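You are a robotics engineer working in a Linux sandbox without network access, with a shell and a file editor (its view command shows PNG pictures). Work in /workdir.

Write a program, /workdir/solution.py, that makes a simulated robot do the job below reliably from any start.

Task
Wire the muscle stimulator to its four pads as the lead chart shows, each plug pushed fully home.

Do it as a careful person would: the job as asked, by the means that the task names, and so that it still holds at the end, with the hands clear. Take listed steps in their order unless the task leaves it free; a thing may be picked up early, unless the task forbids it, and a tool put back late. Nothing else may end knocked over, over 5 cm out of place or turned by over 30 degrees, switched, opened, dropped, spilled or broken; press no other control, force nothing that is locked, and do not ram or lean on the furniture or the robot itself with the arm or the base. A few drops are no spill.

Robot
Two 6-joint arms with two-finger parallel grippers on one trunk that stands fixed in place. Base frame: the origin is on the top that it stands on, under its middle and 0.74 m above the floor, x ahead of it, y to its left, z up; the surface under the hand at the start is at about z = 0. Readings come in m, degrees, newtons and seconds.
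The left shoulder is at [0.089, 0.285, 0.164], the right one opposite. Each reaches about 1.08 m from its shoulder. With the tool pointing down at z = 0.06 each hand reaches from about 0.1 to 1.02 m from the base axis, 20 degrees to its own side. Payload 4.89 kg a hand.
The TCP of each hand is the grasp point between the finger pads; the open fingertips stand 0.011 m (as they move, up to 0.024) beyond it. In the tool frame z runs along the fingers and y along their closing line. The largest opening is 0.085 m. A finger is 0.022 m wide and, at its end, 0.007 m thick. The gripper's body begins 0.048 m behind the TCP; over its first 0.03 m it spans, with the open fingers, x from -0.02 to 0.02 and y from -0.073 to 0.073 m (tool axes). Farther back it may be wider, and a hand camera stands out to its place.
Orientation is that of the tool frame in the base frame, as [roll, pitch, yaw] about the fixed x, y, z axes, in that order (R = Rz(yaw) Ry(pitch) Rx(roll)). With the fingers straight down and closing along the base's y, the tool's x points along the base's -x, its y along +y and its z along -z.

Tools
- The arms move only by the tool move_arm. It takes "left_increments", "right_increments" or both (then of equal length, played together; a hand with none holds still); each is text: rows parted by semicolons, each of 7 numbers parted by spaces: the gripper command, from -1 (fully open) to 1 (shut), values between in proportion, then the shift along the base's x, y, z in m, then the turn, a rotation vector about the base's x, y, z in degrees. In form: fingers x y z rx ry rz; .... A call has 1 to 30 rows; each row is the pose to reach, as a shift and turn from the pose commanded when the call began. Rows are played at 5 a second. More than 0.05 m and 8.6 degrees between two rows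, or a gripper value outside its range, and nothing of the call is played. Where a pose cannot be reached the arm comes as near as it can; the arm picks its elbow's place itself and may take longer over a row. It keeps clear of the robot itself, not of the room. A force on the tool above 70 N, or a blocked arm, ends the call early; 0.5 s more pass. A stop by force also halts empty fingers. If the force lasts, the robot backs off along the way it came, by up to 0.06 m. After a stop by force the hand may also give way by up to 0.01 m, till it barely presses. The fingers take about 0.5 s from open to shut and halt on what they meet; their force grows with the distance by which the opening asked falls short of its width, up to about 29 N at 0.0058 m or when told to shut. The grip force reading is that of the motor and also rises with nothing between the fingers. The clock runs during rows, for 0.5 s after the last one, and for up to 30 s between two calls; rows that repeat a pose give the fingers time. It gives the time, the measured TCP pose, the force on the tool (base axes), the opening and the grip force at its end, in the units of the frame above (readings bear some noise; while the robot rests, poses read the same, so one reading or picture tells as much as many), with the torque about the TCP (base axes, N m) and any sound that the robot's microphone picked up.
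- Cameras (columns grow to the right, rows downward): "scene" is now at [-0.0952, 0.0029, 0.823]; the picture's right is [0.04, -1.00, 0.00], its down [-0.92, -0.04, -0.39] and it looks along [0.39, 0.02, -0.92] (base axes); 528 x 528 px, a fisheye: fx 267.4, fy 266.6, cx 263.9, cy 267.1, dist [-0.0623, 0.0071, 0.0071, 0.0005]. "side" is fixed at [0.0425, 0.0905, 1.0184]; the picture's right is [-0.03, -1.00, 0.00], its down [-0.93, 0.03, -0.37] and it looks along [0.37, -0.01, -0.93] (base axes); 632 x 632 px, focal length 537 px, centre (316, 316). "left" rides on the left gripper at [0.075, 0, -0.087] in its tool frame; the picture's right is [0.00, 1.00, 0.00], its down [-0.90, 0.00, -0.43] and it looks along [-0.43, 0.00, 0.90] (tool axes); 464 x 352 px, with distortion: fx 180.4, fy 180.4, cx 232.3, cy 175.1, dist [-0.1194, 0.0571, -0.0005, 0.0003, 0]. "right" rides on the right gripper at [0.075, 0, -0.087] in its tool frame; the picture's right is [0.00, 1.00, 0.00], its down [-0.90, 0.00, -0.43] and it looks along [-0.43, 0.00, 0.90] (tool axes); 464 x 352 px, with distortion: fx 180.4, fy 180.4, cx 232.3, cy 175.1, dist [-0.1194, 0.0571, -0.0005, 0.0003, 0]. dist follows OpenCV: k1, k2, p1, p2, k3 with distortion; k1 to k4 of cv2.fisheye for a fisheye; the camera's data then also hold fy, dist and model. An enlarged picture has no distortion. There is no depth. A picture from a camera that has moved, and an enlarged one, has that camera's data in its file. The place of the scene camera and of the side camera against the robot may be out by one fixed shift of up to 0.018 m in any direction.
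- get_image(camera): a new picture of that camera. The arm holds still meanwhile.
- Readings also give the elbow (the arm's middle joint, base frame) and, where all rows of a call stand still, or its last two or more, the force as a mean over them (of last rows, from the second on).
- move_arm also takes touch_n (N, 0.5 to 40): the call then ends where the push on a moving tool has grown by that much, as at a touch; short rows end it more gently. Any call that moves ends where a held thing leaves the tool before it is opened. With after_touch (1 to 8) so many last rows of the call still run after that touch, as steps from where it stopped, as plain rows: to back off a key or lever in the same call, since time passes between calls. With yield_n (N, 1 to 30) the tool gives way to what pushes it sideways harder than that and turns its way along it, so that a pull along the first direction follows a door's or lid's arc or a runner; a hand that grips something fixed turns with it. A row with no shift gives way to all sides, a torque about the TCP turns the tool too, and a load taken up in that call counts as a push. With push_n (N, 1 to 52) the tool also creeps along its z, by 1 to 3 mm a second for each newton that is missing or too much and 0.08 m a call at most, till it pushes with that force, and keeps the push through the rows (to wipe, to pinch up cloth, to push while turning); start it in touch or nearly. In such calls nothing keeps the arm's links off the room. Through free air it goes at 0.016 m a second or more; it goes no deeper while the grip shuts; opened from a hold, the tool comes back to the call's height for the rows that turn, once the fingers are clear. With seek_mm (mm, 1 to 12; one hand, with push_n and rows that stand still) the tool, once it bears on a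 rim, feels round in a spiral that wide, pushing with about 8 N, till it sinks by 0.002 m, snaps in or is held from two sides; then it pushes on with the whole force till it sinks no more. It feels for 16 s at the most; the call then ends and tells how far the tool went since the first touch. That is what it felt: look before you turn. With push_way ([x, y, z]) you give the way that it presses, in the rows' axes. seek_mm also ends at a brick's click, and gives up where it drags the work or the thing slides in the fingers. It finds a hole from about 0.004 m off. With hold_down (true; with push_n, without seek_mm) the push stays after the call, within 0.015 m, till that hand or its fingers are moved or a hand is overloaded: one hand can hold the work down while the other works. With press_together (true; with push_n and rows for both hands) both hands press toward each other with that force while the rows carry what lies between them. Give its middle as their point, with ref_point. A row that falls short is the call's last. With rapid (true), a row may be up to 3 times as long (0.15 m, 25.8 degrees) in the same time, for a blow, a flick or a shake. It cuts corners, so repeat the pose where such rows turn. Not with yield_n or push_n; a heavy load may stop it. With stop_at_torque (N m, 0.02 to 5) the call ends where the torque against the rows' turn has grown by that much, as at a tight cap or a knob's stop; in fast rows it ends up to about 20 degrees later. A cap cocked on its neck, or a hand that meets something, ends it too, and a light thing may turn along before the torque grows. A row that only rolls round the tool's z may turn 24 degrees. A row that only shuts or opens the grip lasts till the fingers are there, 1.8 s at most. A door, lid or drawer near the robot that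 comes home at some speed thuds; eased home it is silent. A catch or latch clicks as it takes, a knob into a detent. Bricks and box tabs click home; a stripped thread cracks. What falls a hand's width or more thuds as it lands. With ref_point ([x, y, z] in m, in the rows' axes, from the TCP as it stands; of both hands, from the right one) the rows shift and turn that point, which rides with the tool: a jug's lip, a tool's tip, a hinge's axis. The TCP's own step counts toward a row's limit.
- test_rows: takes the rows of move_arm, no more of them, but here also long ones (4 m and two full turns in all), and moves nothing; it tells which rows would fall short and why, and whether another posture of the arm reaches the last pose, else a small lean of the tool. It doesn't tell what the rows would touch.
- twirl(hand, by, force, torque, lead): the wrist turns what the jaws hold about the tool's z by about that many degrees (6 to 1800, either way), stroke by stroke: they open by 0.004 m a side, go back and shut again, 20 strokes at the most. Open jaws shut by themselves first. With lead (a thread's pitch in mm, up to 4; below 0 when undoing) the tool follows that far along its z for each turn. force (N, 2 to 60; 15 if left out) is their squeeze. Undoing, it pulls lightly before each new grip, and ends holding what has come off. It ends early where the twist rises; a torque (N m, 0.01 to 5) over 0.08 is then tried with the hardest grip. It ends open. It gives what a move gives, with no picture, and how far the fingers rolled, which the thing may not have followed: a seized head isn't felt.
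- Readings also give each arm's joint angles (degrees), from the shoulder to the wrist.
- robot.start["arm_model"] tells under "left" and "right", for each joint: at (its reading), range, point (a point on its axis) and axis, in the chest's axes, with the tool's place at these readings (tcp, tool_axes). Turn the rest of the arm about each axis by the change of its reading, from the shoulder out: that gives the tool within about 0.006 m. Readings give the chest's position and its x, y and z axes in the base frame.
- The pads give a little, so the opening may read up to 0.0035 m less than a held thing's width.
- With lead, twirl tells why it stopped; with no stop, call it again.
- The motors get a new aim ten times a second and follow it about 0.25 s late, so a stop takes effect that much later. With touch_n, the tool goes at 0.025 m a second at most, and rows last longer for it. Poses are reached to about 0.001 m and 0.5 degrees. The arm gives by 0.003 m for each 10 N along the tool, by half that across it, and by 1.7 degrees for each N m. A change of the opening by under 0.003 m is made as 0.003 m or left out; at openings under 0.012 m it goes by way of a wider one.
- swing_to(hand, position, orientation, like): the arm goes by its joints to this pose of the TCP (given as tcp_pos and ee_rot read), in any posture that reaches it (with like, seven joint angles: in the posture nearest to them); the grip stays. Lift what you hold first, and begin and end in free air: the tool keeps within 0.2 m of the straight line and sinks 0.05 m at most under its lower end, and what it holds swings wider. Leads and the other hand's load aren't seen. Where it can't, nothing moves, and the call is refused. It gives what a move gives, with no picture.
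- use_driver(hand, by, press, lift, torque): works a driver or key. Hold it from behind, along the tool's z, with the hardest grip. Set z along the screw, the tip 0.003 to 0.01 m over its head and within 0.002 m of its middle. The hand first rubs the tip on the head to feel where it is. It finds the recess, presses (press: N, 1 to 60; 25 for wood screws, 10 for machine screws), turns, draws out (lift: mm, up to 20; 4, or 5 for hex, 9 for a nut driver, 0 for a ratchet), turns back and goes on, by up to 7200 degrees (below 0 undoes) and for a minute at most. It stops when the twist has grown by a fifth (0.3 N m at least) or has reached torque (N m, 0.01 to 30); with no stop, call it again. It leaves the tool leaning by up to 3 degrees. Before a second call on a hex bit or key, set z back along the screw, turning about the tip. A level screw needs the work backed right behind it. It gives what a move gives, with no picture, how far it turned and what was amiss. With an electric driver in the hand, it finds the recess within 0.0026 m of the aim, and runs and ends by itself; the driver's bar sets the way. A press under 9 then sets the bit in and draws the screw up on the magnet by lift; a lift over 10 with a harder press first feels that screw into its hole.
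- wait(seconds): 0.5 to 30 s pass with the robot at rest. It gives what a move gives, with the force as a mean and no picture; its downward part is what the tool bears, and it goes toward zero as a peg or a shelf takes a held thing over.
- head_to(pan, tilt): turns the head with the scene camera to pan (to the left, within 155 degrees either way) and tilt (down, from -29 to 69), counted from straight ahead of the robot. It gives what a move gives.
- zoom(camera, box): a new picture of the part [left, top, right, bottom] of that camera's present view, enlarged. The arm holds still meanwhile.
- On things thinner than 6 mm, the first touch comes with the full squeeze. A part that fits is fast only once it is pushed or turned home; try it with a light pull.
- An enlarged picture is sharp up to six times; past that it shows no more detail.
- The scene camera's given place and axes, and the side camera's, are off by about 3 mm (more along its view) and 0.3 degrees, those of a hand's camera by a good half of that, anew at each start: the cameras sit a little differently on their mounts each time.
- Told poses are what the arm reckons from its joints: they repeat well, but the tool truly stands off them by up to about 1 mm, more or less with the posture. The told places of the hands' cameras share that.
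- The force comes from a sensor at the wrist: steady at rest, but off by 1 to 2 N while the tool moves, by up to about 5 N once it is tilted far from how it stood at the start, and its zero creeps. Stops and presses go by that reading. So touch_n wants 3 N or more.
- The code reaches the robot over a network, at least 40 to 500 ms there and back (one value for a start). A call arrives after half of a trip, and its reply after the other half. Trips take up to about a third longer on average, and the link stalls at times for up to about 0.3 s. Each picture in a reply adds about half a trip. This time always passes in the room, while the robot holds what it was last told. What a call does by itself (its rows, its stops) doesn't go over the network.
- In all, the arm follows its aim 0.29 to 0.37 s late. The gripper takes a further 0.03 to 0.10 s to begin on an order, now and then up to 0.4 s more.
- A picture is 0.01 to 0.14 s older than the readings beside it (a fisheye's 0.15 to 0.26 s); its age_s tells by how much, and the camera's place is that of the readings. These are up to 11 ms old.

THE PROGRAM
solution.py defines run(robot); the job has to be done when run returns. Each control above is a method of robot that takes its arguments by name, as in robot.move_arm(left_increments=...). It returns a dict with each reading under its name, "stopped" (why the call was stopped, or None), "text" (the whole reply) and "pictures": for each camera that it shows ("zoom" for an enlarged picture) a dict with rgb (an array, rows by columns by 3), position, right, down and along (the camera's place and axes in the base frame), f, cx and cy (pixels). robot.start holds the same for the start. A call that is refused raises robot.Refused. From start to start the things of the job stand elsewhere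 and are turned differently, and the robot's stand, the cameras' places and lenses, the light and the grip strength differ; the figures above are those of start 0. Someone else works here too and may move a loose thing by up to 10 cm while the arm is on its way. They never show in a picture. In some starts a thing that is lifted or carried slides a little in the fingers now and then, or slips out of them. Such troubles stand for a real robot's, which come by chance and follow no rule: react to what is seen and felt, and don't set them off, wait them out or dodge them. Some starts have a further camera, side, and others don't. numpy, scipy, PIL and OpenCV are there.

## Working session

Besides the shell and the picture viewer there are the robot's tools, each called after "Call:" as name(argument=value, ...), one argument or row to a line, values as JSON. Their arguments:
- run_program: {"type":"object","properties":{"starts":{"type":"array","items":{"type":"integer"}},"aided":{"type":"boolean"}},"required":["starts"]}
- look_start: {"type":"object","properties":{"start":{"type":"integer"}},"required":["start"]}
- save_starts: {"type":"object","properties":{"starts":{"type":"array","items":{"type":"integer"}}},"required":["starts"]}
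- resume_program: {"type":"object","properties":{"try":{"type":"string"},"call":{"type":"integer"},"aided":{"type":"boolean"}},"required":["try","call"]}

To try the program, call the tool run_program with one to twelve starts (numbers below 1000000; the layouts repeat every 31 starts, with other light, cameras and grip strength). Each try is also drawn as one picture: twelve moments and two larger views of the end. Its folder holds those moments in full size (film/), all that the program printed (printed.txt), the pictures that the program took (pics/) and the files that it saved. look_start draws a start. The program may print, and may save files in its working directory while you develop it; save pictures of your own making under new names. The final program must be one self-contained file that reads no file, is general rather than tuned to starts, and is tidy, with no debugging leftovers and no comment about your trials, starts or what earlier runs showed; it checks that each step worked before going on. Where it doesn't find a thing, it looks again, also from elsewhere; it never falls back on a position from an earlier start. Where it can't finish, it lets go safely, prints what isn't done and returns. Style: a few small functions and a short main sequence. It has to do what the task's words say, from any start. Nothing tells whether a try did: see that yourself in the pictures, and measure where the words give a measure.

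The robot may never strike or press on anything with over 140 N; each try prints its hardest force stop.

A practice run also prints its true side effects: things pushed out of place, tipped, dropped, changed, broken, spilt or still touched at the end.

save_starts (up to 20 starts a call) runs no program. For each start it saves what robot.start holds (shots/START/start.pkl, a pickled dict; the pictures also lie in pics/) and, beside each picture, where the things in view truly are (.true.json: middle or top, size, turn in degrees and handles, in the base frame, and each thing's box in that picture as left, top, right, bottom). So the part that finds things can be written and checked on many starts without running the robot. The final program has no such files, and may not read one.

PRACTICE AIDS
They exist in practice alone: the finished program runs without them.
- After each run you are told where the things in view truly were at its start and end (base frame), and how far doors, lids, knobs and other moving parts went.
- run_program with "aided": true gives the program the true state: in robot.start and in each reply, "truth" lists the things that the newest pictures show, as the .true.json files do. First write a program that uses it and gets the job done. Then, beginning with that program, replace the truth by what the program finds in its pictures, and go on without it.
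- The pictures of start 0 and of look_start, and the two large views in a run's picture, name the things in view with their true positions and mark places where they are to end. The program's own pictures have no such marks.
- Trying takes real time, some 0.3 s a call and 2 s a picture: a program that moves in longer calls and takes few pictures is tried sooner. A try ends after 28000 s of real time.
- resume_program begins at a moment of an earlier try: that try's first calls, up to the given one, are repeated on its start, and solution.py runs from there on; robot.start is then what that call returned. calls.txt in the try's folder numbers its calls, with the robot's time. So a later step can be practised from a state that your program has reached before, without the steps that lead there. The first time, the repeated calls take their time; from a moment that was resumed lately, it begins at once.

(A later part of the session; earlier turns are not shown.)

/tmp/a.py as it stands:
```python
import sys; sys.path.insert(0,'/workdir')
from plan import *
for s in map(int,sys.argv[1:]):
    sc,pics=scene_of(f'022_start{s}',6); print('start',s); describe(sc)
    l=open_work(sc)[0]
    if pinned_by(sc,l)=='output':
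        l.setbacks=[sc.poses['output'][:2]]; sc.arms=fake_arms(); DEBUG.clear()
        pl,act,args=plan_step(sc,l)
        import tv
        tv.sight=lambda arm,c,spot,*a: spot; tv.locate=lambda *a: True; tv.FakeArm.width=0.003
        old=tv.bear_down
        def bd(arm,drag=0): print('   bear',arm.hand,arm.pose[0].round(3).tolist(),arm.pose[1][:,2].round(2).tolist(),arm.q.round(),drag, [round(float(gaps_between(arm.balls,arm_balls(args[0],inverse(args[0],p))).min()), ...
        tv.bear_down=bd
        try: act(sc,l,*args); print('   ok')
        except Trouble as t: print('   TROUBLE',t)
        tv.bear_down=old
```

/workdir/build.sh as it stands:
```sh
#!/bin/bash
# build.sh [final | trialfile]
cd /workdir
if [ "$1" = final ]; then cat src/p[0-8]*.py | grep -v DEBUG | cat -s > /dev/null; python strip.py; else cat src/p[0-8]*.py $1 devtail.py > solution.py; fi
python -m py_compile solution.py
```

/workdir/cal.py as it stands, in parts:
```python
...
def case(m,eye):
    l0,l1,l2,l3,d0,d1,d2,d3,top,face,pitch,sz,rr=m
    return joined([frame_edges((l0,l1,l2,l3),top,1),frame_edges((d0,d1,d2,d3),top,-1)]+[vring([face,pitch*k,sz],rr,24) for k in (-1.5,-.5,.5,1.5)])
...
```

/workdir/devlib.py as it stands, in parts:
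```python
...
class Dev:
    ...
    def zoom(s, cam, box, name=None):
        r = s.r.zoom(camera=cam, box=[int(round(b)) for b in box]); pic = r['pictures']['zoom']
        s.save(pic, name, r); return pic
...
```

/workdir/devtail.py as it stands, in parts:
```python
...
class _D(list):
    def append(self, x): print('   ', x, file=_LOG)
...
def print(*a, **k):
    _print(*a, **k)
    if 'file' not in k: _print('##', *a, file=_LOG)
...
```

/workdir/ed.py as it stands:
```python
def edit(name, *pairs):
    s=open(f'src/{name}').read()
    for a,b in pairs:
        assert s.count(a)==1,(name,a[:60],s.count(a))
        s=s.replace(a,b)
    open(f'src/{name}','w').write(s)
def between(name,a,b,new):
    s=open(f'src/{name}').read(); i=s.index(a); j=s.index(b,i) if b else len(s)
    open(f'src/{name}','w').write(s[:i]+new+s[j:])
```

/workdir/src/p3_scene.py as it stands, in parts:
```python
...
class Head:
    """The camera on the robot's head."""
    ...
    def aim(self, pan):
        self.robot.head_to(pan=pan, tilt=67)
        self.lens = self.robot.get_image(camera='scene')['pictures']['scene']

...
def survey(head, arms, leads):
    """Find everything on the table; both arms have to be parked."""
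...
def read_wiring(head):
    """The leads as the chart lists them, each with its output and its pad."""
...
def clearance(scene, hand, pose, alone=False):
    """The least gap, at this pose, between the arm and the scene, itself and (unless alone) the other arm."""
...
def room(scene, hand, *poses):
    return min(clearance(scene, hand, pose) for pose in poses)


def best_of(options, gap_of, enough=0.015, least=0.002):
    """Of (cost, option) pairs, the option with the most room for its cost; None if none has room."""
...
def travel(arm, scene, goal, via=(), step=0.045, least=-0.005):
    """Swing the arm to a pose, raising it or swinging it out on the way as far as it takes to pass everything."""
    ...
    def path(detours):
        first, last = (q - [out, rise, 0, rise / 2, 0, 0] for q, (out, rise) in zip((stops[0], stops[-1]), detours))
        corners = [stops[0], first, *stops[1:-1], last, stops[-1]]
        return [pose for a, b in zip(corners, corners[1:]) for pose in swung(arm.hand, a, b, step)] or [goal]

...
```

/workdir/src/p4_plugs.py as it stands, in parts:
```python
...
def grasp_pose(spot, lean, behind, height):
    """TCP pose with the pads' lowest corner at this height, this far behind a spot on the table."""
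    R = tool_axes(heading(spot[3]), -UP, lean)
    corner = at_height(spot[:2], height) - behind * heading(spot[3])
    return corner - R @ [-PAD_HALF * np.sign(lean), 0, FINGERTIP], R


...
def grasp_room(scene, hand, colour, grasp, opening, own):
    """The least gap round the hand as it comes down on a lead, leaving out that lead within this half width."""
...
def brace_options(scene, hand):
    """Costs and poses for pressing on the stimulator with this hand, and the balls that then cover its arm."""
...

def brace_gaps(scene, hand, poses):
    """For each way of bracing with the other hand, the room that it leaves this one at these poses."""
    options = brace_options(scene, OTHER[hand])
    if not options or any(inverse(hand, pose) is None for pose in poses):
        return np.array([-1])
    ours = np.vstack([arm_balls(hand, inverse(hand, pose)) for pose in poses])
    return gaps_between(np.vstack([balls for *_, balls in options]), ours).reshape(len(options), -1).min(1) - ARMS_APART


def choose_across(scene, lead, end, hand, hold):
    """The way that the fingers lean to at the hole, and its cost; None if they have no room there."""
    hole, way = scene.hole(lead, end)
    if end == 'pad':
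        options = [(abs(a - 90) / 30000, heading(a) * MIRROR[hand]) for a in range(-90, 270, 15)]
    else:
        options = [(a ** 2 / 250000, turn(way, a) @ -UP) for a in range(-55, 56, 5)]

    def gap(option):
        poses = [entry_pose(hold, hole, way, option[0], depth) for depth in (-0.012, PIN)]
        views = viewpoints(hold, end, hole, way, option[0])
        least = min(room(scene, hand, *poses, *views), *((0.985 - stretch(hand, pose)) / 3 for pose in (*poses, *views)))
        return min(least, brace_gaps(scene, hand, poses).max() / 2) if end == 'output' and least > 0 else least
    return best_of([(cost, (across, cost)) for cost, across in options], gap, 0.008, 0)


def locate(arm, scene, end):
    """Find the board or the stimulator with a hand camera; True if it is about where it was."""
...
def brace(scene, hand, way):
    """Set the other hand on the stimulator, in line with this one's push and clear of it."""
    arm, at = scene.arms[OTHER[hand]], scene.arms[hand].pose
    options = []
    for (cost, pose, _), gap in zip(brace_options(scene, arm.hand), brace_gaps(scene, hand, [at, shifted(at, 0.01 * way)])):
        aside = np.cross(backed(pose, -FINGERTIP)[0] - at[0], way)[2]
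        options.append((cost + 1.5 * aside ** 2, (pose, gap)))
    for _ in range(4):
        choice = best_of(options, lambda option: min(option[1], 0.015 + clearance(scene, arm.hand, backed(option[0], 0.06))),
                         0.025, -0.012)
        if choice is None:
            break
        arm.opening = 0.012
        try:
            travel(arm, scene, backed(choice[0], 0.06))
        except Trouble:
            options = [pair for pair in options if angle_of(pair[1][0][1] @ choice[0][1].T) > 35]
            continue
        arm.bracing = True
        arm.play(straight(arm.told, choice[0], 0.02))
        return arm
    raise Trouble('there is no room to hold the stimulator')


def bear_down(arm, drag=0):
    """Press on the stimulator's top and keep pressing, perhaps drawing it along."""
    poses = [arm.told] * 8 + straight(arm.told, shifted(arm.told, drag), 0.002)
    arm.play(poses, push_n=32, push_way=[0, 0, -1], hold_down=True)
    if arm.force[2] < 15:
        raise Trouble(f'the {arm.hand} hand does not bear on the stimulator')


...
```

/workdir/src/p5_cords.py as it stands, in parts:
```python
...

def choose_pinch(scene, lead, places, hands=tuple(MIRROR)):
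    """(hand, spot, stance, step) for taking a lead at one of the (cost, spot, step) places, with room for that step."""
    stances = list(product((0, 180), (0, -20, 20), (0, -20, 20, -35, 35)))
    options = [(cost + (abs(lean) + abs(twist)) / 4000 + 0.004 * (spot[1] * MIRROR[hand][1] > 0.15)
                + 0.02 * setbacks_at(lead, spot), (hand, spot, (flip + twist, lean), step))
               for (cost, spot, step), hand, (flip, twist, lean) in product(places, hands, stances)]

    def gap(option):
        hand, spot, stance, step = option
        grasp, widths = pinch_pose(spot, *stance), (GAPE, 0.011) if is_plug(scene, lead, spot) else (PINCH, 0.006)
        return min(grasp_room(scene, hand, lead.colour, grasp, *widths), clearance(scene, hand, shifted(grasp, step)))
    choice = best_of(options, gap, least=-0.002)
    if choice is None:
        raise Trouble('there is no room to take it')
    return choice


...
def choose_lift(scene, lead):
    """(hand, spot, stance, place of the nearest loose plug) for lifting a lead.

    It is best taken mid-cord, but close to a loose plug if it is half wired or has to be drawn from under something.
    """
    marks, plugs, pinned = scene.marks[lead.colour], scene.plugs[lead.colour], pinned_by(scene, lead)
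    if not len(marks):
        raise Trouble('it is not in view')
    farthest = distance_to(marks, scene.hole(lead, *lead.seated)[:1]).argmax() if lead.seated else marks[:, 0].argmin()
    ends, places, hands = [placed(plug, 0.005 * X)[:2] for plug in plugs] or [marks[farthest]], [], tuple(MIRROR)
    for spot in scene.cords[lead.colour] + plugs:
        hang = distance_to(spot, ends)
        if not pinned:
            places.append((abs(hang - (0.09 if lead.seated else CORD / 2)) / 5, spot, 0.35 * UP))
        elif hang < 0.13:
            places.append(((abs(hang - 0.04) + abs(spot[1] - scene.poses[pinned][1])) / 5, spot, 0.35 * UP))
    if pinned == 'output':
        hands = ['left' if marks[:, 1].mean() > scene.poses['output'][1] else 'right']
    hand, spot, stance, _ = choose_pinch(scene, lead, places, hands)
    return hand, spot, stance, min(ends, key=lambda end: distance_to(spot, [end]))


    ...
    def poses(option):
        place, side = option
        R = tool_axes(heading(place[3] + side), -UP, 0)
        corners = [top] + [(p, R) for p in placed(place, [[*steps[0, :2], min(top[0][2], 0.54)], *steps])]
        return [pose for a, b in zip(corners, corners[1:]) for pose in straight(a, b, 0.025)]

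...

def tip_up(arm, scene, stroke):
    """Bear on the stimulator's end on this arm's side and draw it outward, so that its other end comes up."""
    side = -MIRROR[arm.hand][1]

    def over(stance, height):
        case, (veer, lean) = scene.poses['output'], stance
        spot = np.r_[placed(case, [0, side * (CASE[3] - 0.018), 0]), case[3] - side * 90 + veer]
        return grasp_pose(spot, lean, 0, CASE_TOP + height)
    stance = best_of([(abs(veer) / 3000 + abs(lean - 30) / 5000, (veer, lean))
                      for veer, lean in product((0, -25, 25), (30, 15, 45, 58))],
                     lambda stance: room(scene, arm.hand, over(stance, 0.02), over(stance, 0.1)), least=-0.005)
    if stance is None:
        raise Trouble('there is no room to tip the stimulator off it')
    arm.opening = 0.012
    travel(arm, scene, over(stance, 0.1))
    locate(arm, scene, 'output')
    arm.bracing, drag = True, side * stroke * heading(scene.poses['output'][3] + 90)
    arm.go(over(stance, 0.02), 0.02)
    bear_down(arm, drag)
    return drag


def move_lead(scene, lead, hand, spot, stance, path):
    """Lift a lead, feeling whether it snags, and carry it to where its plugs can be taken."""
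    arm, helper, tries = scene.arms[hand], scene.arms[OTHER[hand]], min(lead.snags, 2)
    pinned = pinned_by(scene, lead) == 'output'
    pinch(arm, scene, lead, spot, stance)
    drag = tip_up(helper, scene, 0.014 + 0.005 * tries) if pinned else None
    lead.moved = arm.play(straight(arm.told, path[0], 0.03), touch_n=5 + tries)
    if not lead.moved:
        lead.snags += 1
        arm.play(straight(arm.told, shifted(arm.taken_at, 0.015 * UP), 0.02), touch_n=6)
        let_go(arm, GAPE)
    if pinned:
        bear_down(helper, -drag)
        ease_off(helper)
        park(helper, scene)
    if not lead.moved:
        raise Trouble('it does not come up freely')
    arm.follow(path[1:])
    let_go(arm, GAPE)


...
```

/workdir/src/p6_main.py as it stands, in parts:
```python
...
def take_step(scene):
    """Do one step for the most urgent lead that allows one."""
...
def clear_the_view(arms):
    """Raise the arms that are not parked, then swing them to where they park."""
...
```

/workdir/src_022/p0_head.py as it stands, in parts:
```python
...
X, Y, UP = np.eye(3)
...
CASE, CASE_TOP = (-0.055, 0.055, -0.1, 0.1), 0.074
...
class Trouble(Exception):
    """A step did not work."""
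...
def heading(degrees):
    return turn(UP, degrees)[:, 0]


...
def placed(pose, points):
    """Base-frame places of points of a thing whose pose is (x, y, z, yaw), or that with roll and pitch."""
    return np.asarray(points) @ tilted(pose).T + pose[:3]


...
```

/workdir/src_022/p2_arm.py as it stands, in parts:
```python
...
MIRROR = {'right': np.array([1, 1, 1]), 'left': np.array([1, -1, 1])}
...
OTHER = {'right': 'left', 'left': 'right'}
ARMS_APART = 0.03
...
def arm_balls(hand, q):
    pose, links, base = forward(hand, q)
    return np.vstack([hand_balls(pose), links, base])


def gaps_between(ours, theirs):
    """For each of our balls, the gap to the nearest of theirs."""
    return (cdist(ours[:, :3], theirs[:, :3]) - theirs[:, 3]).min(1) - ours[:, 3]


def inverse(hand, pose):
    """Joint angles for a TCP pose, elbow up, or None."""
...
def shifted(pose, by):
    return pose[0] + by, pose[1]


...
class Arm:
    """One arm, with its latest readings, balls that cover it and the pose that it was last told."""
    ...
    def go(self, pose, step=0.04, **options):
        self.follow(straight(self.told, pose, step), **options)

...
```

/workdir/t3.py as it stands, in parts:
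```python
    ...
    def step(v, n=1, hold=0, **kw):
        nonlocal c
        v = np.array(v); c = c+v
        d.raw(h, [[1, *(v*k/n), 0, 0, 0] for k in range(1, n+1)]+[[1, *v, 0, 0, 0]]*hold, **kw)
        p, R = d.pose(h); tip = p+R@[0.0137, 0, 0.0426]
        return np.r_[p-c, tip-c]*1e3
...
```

```bash
cd /workdir && cat > /tmp/e.py <<'E'
import sys; sys.path.insert(0,'/workdir')
from ed import *
between('p4_plugs.py','def brace_gaps','def choose_across','''def arm_gaps(options, hand, poses):
    """For each of the other arm's options, the room that it leaves this one at these poses."""
    if not options or any(inverse(hand, pose) is None for pose in poses):
        return np.array([-1])
    ours = np.vstack([arm_balls(hand, inverse(hand, pose)) for pose in poses])
    return gaps_between(np.vstack([balls for *_, balls in options]), ours).reshape(len(options), -1).min(1) - ARMS_APART


''')
edit('p4_plugs.py',
("""        return min(least, brace_gaps(scene, hand, poses).max() / 2) if end == 'output' and least > 0 else least
""","""        if end == 'pad' or least < 0:
            return least
        return min(least, arm_gaps(brace_options(scene, OTHER[hand]), hand, poses).max() / 2)
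"""),
("""    options = []
    for (cost, pose, _), gap in zip(brace_options(scene, arm.hand), brace_gaps(scene, hand, [at, shifted(at, 0.01 * way)])):
""","""    options, braces = [], brace_options(scene, arm.hand)
    for (cost, pose, _), gap in zip(braces, arm_gaps(braces, hand, [at, shifted(at, 0.01 * way)])):
"""))
edit('p5_cords.py',
('''def choose_pinch(scene, lead, places, hands=tuple(MIRROR)):
    """(hand, spot, stance, step) for taking a lead at one of the (cost, spot, step) places, with room for that step."""
''','''def tip_pose(case, hand, stance, height):
    """TCP pose with the fingertips this high over the stimulator's end on this hand's side."""
    side, (veer, lean) = -MIRROR[hand][1], stance
    spot = np.r_[placed(case, [0, side * (CASE[3] - 0.018), 0]), case[3] - side * 90 + veer]
    return grasp_pose(spot, lean, 0, CASE_TOP + height)


def tip_options(scene, hand):
    """Costs and stances for tipping the stimulator with this hand, and the balls that then cover its arm."""
    found = []
    for veer, lean in product((0, -25, 25), (30, 15, 45, 58)):
        pose = tip_pose(scene.poses['output'], hand, (veer, lean), 0.02)
        if min(clearance(scene, hand, shifted(pose, z * UP), alone=True) for z in (0, 0.08)) > 0.002:
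            found.append((abs(veer) / 3000 + abs(lean - 30) / 5000, (veer, lean), arm_balls(hand, inverse(hand, pose))))
    return found


def lifting(grasp):
    return [shifted(grasp, z * UP) for z in (0, 0.1, 0.2, 0.35)]


def choose_pinch(scene, lead, places, tipper=None):
    """(hand, spot, stance, step) for taking a lead at one of the (cost, spot, step) places, with room for that step.

    If a hand has to tip the stimulator meanwhile, the other one takes the lead and leaves it room.
    """
    hands, tips = ([OTHER[tipper]], tip_options(scene, tipper)) if tipper else (MIRROR, [])
'''),
("""        return min(grasp_room(scene, hand, lead.colour, grasp, *widths), clearance(scene, hand, shifted(grasp, step)))
""","""        least = min(grasp_room(scene, hand, lead.colour, grasp, *widths), clearance(scene, hand, shifted(grasp, step)))
        return min(least, arm_gaps(tips, hand, lifting(grasp)).max()) if tipper and least > -0.002 else least
"""),
("""    ends, places, hands = [placed(plug, 0.005 * X)[:2] for plug in plugs] or [marks[farthest]], [], tuple(MIRROR)
""","""    ends, places = [placed(plug, 0.005 * X)[:2] for plug in plugs] or [marks[farthest]], []
"""),
("""    if pinned == 'output':
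        hands = ['left' if marks[:, 1].mean() > scene.poses['output'][1] else 'right']
    hand, spot, stance, _ = choose_pinch(scene, lead, places, hands)
""","""    tipper = 'right' if marks[:, 1].mean() > scene.poses['output'][1] else 'left'
    hand, spot, stance, _ = choose_pinch(scene, lead, places, tipper if pinned == 'output' else None)
"""))
between('p5_cords.py','def tip_up','def move_lead','''def tip_up(arm, scene, stroke):
    """Bear on the stimulator's end on this arm's side and draw it outward, so that its other end comes up."""
    options, lifter = tip_options(scene, arm.hand), scene.arms[OTHER[arm.hand]]
    gaps = arm_gaps(options, lifter.hand, lifting(lifter.pose))
    choice = best_of([(cost, (stance, gap)) for (cost, stance, _), gap in zip(options, gaps)], lambda option: option[1],
                     least=-0.012)
    if choice is None:
        raise Trouble('there is no room to tip the stimulator off it')
    arm.opening = 0.012
    travel(arm, scene, tip_pose(scene.poses['output'], arm.hand, choice[0], 0.1), least=-0.012)
    locate(arm, scene, 'output')
    arm.bracing, drag = True, -stroke * MIRROR[arm.hand][1] * heading(scene.poses['output'][3] + 90)
    arm.go(tip_pose(scene.poses['output'], arm.hand, choice[0], 0.02), 0.02)
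    bear_down(arm, drag)
    return drag


''')
E
python /tmp/e.py; (python /tmp/a.py 2 11 6 > /tmp/o1 2>&1 &  python /tmp/a.py 14 17 > /tmp/o2 2>&1; wait); cat /tmp/o1 /tmp/o2 | grep -E "start|gre|bear|ok|TROUB|Error|File"
```

```text
start 2
   gre pinned(output) move_lead left [0.23, 0.62] (0, 20) hang 0.05 land [0.14, 0.02, 0.0] 180 6.0s
   bear right [0.352, 0.416, 0.12] [0.03, 0.5, -0.87] [ 58.  48.  67. 142.  76. 155.] [-0. -0. -0.] [0.036, 0.036, 0.036, 0.036, 0.036, 0.036]
   bear right [0.351, 0.402, 0.12] [0.03, 0.5, -0.87] [ 58.  46.  71. 143.  76. 154.] [0. 0. 0.] [0.032, 0.032, 0.032, 0.032, 0.032, 0.032]
   ok
start 11
   gre pinned(output) move_lead left [0.24, 0.43] (0, 20) hang 0.05 land [0.42, 0.14, -105.0] 180 4.6s
   bear right [0.342, 0.307, 0.118] [0.0, 0.71, -0.71] [ 51.  36.  99. 173.  63. 150.] [-0. -0. -0.] [0.07, 0.085, 0.085, 0.085, 0.085, 0.085]
   bear right [0.342, 0.293, 0.118] [0.0, 0.71, -0.71] [ 50.  35. 101. 174.  63. 149.] [0. 0. 0.] [0.082, 0.088, 0.088, 0.088, 0.088, 0.088]
   ok
start 6
   gre pinned(output) move_lead left [0.23, 0.61] (160, 35) hang 0.04 land [0.38, 0.06, -15.0] -45 1.8s
   bear right [0.305, 0.397, 0.116] [-0.32, 0.79, -0.53] [ 52.  49.  83. 170.  43. 137.] [-0. -0. -0.] [0.047, 0.039, 0.04, 0.046, 0.053, 0.053]
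   bear right [0.304, 0.383, 0.116] [-0.32, 0.79, -0.53] [ 51.  48.  86. 171.  42. 136.] [0. 0. 0.] [0.052, 0.042, 0.044, 0.052, 0.061, 0.061]
   ok
start 14
   gre pinned(output) move_lead left [0.25, 0.54] (-20, -35) hang 0.06 land [0.18, -0.02, -105.0] 180 13.2s
   bear right [0.352, 0.368, 0.12] [-0.03, 0.5, -0.87] [ 55.  42.  77. 144.  72. 146.] [ 0. -0. -0.] [0.06, 0.059, 0.059, 0.06, 0.06, 0.06]
   bear right [0.353, 0.354, 0.12] [-0.03, 0.5, -0.87] [ 55.  41.  80. 145.  72. 146.] [-0.  0.  0.] [0.07, 0.067, 0.067, 0.07, 0.07, 0.07]
   ok
start 17
   gre pinned(output) move_lead left [0.27, 0.54] (0, 20) hang 0.00 land [0.48, 0.04, -60.0] 180 5.2s
```

```bash
cd /workdir && cat > t8.py <<'E'


def trial(robot):
    global bear_down
    arms, head, leads = {hand: Arm(robot, hand) for hand in MIRROR}, Head(robot), []
    head.aim(0)
    old = bear_down

    def bear_down(arm, drag=0):
        old(arm, drag)
        out = robot.zoom(camera=arm.hand, box=[0, 0, 464, 352])
        print([t for t in out.get('truth', []) if 'stim' in t['name']])
    for _ in range(4):
        clear_the_view(arms)
        leads = leads or read_wiring(head)
        scene = survey(head, arms, leads)
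        print([(l.colour, l.letter, l.pad) for l in leads], scene.poses)
        if any(l.seated for l in leads):
            return
        take_step(scene)
E
./build.sh t8.py
```

```text
(no output)
```

Call:
run_program(
  starts=[2,11,14,10],
  aided=true,
)

```text
start 2: the program ran to its end; ended at 208 s after 69 calls; force stops 0; side effects: none; picture: runs/023_start2/film.png
truly, at the start (base frame, m): red lead middle [0.241, 0.224, 0.002]; red plug middle [0.113, 0.149, 0.006], turned -50.0 degrees; red plug middle [0.142, 0.113, 0.006], turned -51.0 degrees; blue lead middle [0.389, 0.022, 0.002]; blue plug middle [0.242, 0.045, 0.006], turned -90.0 degrees; blue plug middle [0.242, -0.001, 0.006], turned -90.0 degrees; yellow lead middle [0.429, 0.727, 0.002]; yellow plug middle [0.289, 0.779, 0.006], turned -101.0 degrees; yellow plug middle [0.28, 0.734, 0.006], turned -101.0 degrees; green lead middle [0.319, 0.622, 0.002]; green plug middle [0.175, 0.662, 0.006], turned -96.0 degrees; green plug middle [0.17, 0.616, 0.006], turned -96.0 degrees; muscle stimulator middle [0.346, 0.495, 0.038], turned -92.0 degrees; clear tube middle [0.295, -0.125, 0.064], turned 180.0 degrees; lead chart middle [0.529, 0.222, 0.089], turned -88.0 degrees; clear tube middle [0.295, -0.185, 0.064], turned 180.0 degrees
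truly, at the end (base frame, m): red lead middle [0.278, 0.121, 0.009]; red plug middle [0.138, 0.054, 0.006], turned -100.0 degrees; red plug middle [0.196, 0.154, 0.006], turned -126.0 degrees; blue lead middle [0.389, 0.022, 0.002]; blue plug middle [0.242, 0.045, 0.006], turned -90.0 degrees; blue plug middle [0.242, -0.001, 0.006], turned -90.0 degrees; yellow lead middle [0.429, 0.727, 0.002]; yellow plug middle [0.289, 0.779, 0.006], turned -101.0 degrees; yellow plug middle [0.28, 0.734, 0.006], turned -101.0 degrees; green lead middle [0.318, 0.622, 0.002]; green plug middle [0.175, 0.662, 0.006], turned -96.0 degrees; green plug middle [0.167, 0.613, 0.006], turned -95.0 degrees
[('red', 'C', 2), ('blue', 'B', 1), ('yellow', 'D', 3), ('green', 'A', 0)] {'pad': array([0.3  , 0.256, 0.   , 6.   ]), 'output': array([ 0.356,  0.498,  0.   , -3.   ])}
[{'name': 'muscle stimulator', 'centre': [0.346, 0.494, 0.038], 'size': [0.2, 0.11, 0.074], 'yaw': -92.0, 'tilt': 0, 'foot_top_z': [0.0, 0.076]}]
[{'name': 'muscle stimulator', 'centre': [0.345, 0.494, 0.038], 'size': [0.2, 0.11, 0.074], 'yaw': -91.0, 'tilt': 0, 'foot_top_z': [0.0, 0.075]}]
green lead: it does not come up freely
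[('red', 'C', 2), ('blue', 'B', 1), ('yellow', 'D', 3), ('green', 'A', 0)] {'pad': array([0.3  , 0.256, 0.   , 6.   ]), 'output': array([ 0.354,  0.498,  0.   , -3.   ])}
green lead: there is no room for the hand
[('red', 'C', 2), ('blue', 'B', 1), ('yellow', 'D', 3), ('green', 'A', 0)] {'pad': array([0.3  , 0.256, 0.   , 6.   ]), 'output': array([ 0.354,  0.498,  0.   , -3.   ])}
green lead: there is no room for the hand
[('red', 'C', 2), ('blue', 'B', 1), ('yellow', 'D', 3), ('green', 'A', 0)] {'pad': array([0.3  , 0.256, 0.   , 6.   ]), 'output': array([ 0.354,  0.498,  0.   , -3.   ])}

start 11: the program ran to its end; ended at 215 s after 107 calls; force stops 0; side effects: none; picture: runs/023_start11/film.png
truly, at the start (base frame, m): red lead middle [0.328, -0.045, 0.002]; red plug middle [0.185, -0.004, 0.006], turned -97.0 degrees; red plug middle [0.179, -0.05, 0.006], turned -97.0 degrees; blue lead middle [0.486, -0.162, 0.002]; blue plug middle [0.35, -0.1, 0.006], turned -106.0 degrees; blue plug middle [0.338, -0.144, 0.006], turned -106.0 degrees; yellow lead middle [0.453, 0.624, 0.002]; yellow plug middle [0.329, 0.707, 0.006], turned -115.0 degrees; yellow plug middle [0.309, 0.665, 0.006], turned -115.0 degrees; green lead middle [0.34, 0.429, 0.002]; green plug middle [0.2, 0.481, 0.006], turned -102.0 degrees; green plug middle [0.191, 0.437, 0.006], turned -102.0 degrees; lead chart middle [0.575, 0.189, 0.089], turned -85.0 degrees; muscle stimulator middle [0.336, 0.394, 0.038], turned -89.0 degrees; clear tube middle [0.345, -0.225, 0.064], turned 180.0 degrees; pad board middle [0.261, 0.154, 0.014], turned -94.0 degrees
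truly, at the end (base frame, m): red lead middle [0.28, 0.093, 0.028]; red plug middle [0.226, 0.201, 0.04], turned 101.0 degrees; red plug middle [0.173, -0.054, 0.006], turned -46.0 degrees; blue lead middle [0.486, -0.162, 0.002]; blue plug middle [0.35, -0.1, 0.006], turned -106.0 degrees; blue plug middle [0.338, -0.144, 0.006], turned -106.0 degrees; yellow lead middle [0.453, 0.624, 0.002]; yellow plug middle [0.329, 0.707, 0.006], turned -115.0 degrees; yellow plug middle [0.309, 0.665, 0.006], turned -115.0 degrees; green lead middle [0.278, 0.415, 0.023]; green plug middle [0.22, 0.421, 0.006], turned 81.0 degrees; green plug middle [0.178, 0.428, 0.006], turned -120.0 degrees
[('red', 'C', 2), ('blue', 'B', 1), ('yellow', 'D', 3), ('green', 'A', 0)] {'pad': array([ 0.264,  0.154,  0.   , -3.   ]), 'output': array([0.342, 0.398, 0.   , 0.   ])}
[{'name': 'muscle stimulator', 'centre': [0.336, 0.394, 0.038], 'size': [0.2, 0.11, 0.074], 'yaw': -89.0, 'tilt': 1, 'foot_top_z': [0.0, 0.077]}]
[{'name': 'muscle stimulator', 'centre': [0.336, 0.394, 0.038], 'size': [0.2, 0.11, 0.074], 'yaw': -89.0, 'tilt': 1, 'foot_top_z': [0.0, 0.076]}]
green lead: it does not come up freely
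[('red', 'C', 2), ('blue', 'B', 1), ('yellow', 'D', 3), ('green', 'A', 0)] {'pad': array([ 0.264,  0.154,  0.   , -3.   ]), 'output': array([0.342, 0.398, 0.   , 0.   ])}
[{'name': 'muscle stimulator', 'centre': [0.336, 0.394, 0.038], 'size': [0.2, 0.11, 0.074], 'yaw': -89.0, 'tilt': 1, 'foot_top_z': [0.0, 0.077]}]
[{'name': 'muscle stimulator', 'centre': [0.336, 0.394, 0.038], 'size': [0.2, 0.11, 0.074], 'yaw': -89.0, 'tilt': 1, 'foot_top_z': [0.0, 0.076]}]
green lead: it does not come up freely
[('red', 'C', 2), ('blue', 'B', 1), ('yellow', 'D', 3), ('green', 'A', 0)] {'pad': array([ 0.264,  0.154,  0.   , -3.   ]), 'output': array([0.342, 0.398, 0.   , 0.   ])}
green lead: something lies in the way of the fingers
[('red', 'C', 2), ('blue', 'B', 1), ('yellow', 'D', 3), ('green', 'A', 0)] {'pad': array([ 0.264,  0.154,  0.   , -3.   ]), 'output': array([0.342, 0.398, 0.   , 0.   ])}

start 14: the program ran to its end; ended at 248 s after 75 calls; force stops 0; side effects: none; picture: runs/023_start14/film.png
truly, at the start (base frame, m): red lead middle [0.239, 0.173, 0.013]; red plug middle [0.121, 0.124, 0.006], turned -58.0 degrees; red plug middle [0.146, 0.085, 0.006], turned -58.0 degrees; blue lead middle [0.401, -0.006, 0.002]; blue plug middle [0.253, -0.025, 0.006], turned -74.0 degrees; blue plug middle [0.266, -0.069, 0.006], turned -74.0 degrees; yellow lead middle [0.278, 0.602, 0.002]; yellow plug middle [0.151, 0.68, 0.006], turned -113.0 degrees; yellow plug middle [0.133, 0.637, 0.006], turned -113.0 degrees; green lead middle [0.289, 0.464, 0.002]; green plug middle [0.185, 0.571, 0.006], turned -127.0 degrees; green plug middle [0.158, 0.535, 0.006], turned -127.0 degrees; lead chart middle [0.487, 0.278, 0.089], turned -83.0 degrees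; clear tube middle [0.345, -0.175, 0.064], turned 180.0 degrees; pad board middle [0.272, 0.195, 0.014], turned -87.0 degrees; muscle stimulator middle [0.332, 0.441, 0.038], turned -88.0 degrees
truly, at the end (base frame, m): red lead middle [0.166, 0.16, 0.017]; red plug middle [0.13, 0.067, 0.006], turned 114.0 degrees; red plug middle [0.099, 0.032, 0.007], turned 153.0 degrees; blue lead middle [0.401, -0.006, 0.002]; blue plug middle [0.253, -0.025, 0.006], turned -74.0 degrees; blue plug middle [0.266, -0.069, 0.006], turned -74.0 degrees; yellow lead middle [0.278, 0.602, 0.002]; yellow plug middle [0.151, 0.68, 0.006], turned -113.0 degrees; green lead middle [0.287, 0.463, 0.002]; green plug middle [0.19, 0.578, 0.006], turned -138.0 degrees
[('red', 'C', 2), ('blue', 'B', 1), ('yellow', 'D', 3), ('green', 'A', 0)] {'pad': array([0.284, 0.2  , 0.   , 3.   ]), 'output': array([0.348, 0.452, 0.   , 3.   ])}
[{'name': 'muscle stimulator', 'centre': [0.332, 0.44, 0.039], 'size': [0.2, 0.11, 0.074], 'yaw': -88.0, 'tilt': 1, 'foot_top_z': [0.0, 0.079]}]
[{'name': 'muscle stimulator', 'centre': [0.332, 0.441, 0.038], 'size': [0.2, 0.11, 0.074], 'yaw': -88.0, 'tilt': 0, 'foot_top_z': [0.001, 0.076]}]
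green lead: it does not come up freely
[('red', 'C', 2), ('blue', 'B', 1), ('yellow', 'D', 3), ('green', 'A', 0)] {'pad': array([0.284, 0.2  , 0.   , 3.   ]), 'output': array([0.348, 0.45 , 0.   , 3.   ])}
green lead: there is no room for the hand
[('red', 'C', 2), ('blue', 'B', 1), ('yellow', 'D', 3), ('green', 'A', 0)] {'pad': array([0.284, 0.2  , 0.   , 3.   ]), 'output': array([0.348, 0.45 , 0.   , 3.   ])}
green lead: something lies in the way of the fingers
[('red', 'C', 2), ('blue', 'B', 1), ('yellow', 'D', 3), ('green', 'A', 0)] {'pad': array([0.284, 0.2  , 0.   , 3.   ]), 'output': array([0.348, 0.45 , 0.   , 3.   ])}

start 10: the program ran to its end; ended at 288 s after 120 calls; force stops 0; side effects: none; picture: runs/023_start10/film.png
truly, at the start (base frame, m): red lead middle [0.502, -0.214, 0.002]; red plug middle [0.353, -0.201, 0.006], turned -86.0 degrees; red plug middle [0.357, -0.247, 0.006], turned -86.0 degrees; blue lead middle [0.463, -0.289, 0.002]; blue plug middle [0.313, -0.283, 0.006], turned -84.0 degrees; blue plug middle [0.319, -0.328, 0.006], turned -84.0 degrees; yellow lead middle [0.398, 0.402, 0.002]; yellow plug middle [0.28, 0.493, 0.006], turned -119.0 degrees; yellow plug middle [0.257, 0.453, 0.006], turned -119.0 degrees; green lead middle [0.268, 0.283, 0.002]; green plug middle [0.12, 0.299, 0.006], turned -87.0 degrees; green plug middle [0.122, 0.252, 0.006], turned -87.0 degrees; lead chart middle [0.578, 0.022, 0.089], turned -72.0 degrees; muscle stimulator middle [0.371, 0.191, 0.038], turned -96.0 degrees; pad board middle [0.207, -0.01, 0.014], turned -91.0 degrees
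truly, at the end (base frame, m): red lead middle [0.502, -0.214, 0.002]; red plug middle [0.353, -0.201, 0.006], turned -87.0 degrees; red plug middle [0.357, -0.247, 0.006], turned -86.0 degrees; blue lead middle [0.463, -0.289, 0.002]; blue plug middle [0.313, -0.283, 0.006], turned -84.0 degrees; blue plug middle [0.319, -0.328, 0.006], turned -84.0 degrees; yellow lead middle [0.398, 0.402, 0.002]; yellow plug middle [0.28, 0.493, 0.006], turned -119.0 degrees; yellow plug middle [0.257, 0.453, 0.006], turned -119.0 degrees; green lead middle [0.335, -0.076, 0.039]; green plug middle [0.245, 0.034, 0.04], turned -26.0 degrees; green plug middle [0.404, -0.095, 0.006], turned -26.0 degrees
[('red', 'C', 2), ('blue', 'B', 1), ('yellow', 'D', 3), ('green', 'A', 0)] {'pad': array([ 0.21 , -0.012,  0.   ,  0.   ]), 'output': array([ 0.378,  0.192,  0.   , -6.   ])}
[{'name': 'muscle stimulator', 'centre': [0.371, 0.191, 0.038], 'size': [0.2, 0.11, 0.074], 'yaw': -96.0, 'tilt': 1, 'foot_top_z': [0.0, 0.076]}]
[{'name': 'muscle stimulator', 'centre': [0.371, 0.191, 0.038], 'size': [0.2, 0.11, 0.074], 'yaw': -96.0, 'tilt': 0, 'foot_top_z': [0.0, 0.076]}]
green lead: it does not come up freely
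[('red', 'C', 2), ('blue', 'B', 1), ('yellow', 'D', 3), ('green', 'A', 0)] {'pad': array([ 0.21 , -0.012,  0.   ,  0.   ]), 'output': array([ 0.378,  0.192,  0.   , -6.   ])}
[{'name': 'muscle stimulator', 'centre': [0.371, 0.191, 0.038], 'size': [0.2, 0.11, 0.074], 'yaw': -96.0, 'tilt': 1, 'foot_top_z': [0.0, 0.076]}]
[{'name': 'muscle stimulator', 'centre': [0.371, 0.191, 0.038], 'size': [0.2, 0.11, 0.074], 'yaw': -96.0, 'tilt': 0, 'foot_top_z': [0.0, 0.075]}]
green lead: it does not come up freely
[('red', 'C', 2), ('blue', 'B', 1), ('yellow', 'D', 3), ('green', 'A', 0)] {'pad': array([ 0.21 , -0.012,  0.   ,  0.   ]), 'output': array([ 0.378,  0.192,  0.   , -6.   ])}
[{'name': 'muscle stimulator', 'centre': [0.37, 0.191, 0.038], 'size': [0.2, 0.11, 0.074], 'yaw': -96.0, 'tilt': 1, 'foot_top_z': [0.0, 0.076]}]
[{'name': 'muscle stimulator', 'centre': [0.37, 0.191, 0.037], 'size': [0.2, 0.11, 0.074], 'yaw': -95.0, 'tilt': 0, 'foot_top_z': [0.0, 0.074]}]
[('red', 'C', 2), ('blue', 'B', 1), ('yellow', 'D', 3), ('green', 'A', 0)] {'pad': array([ 0.21 , -0.012,  0.   ,  0.   ]), 'output': array([ 0.378,  0.194,  0.   , -6.   ])}
```

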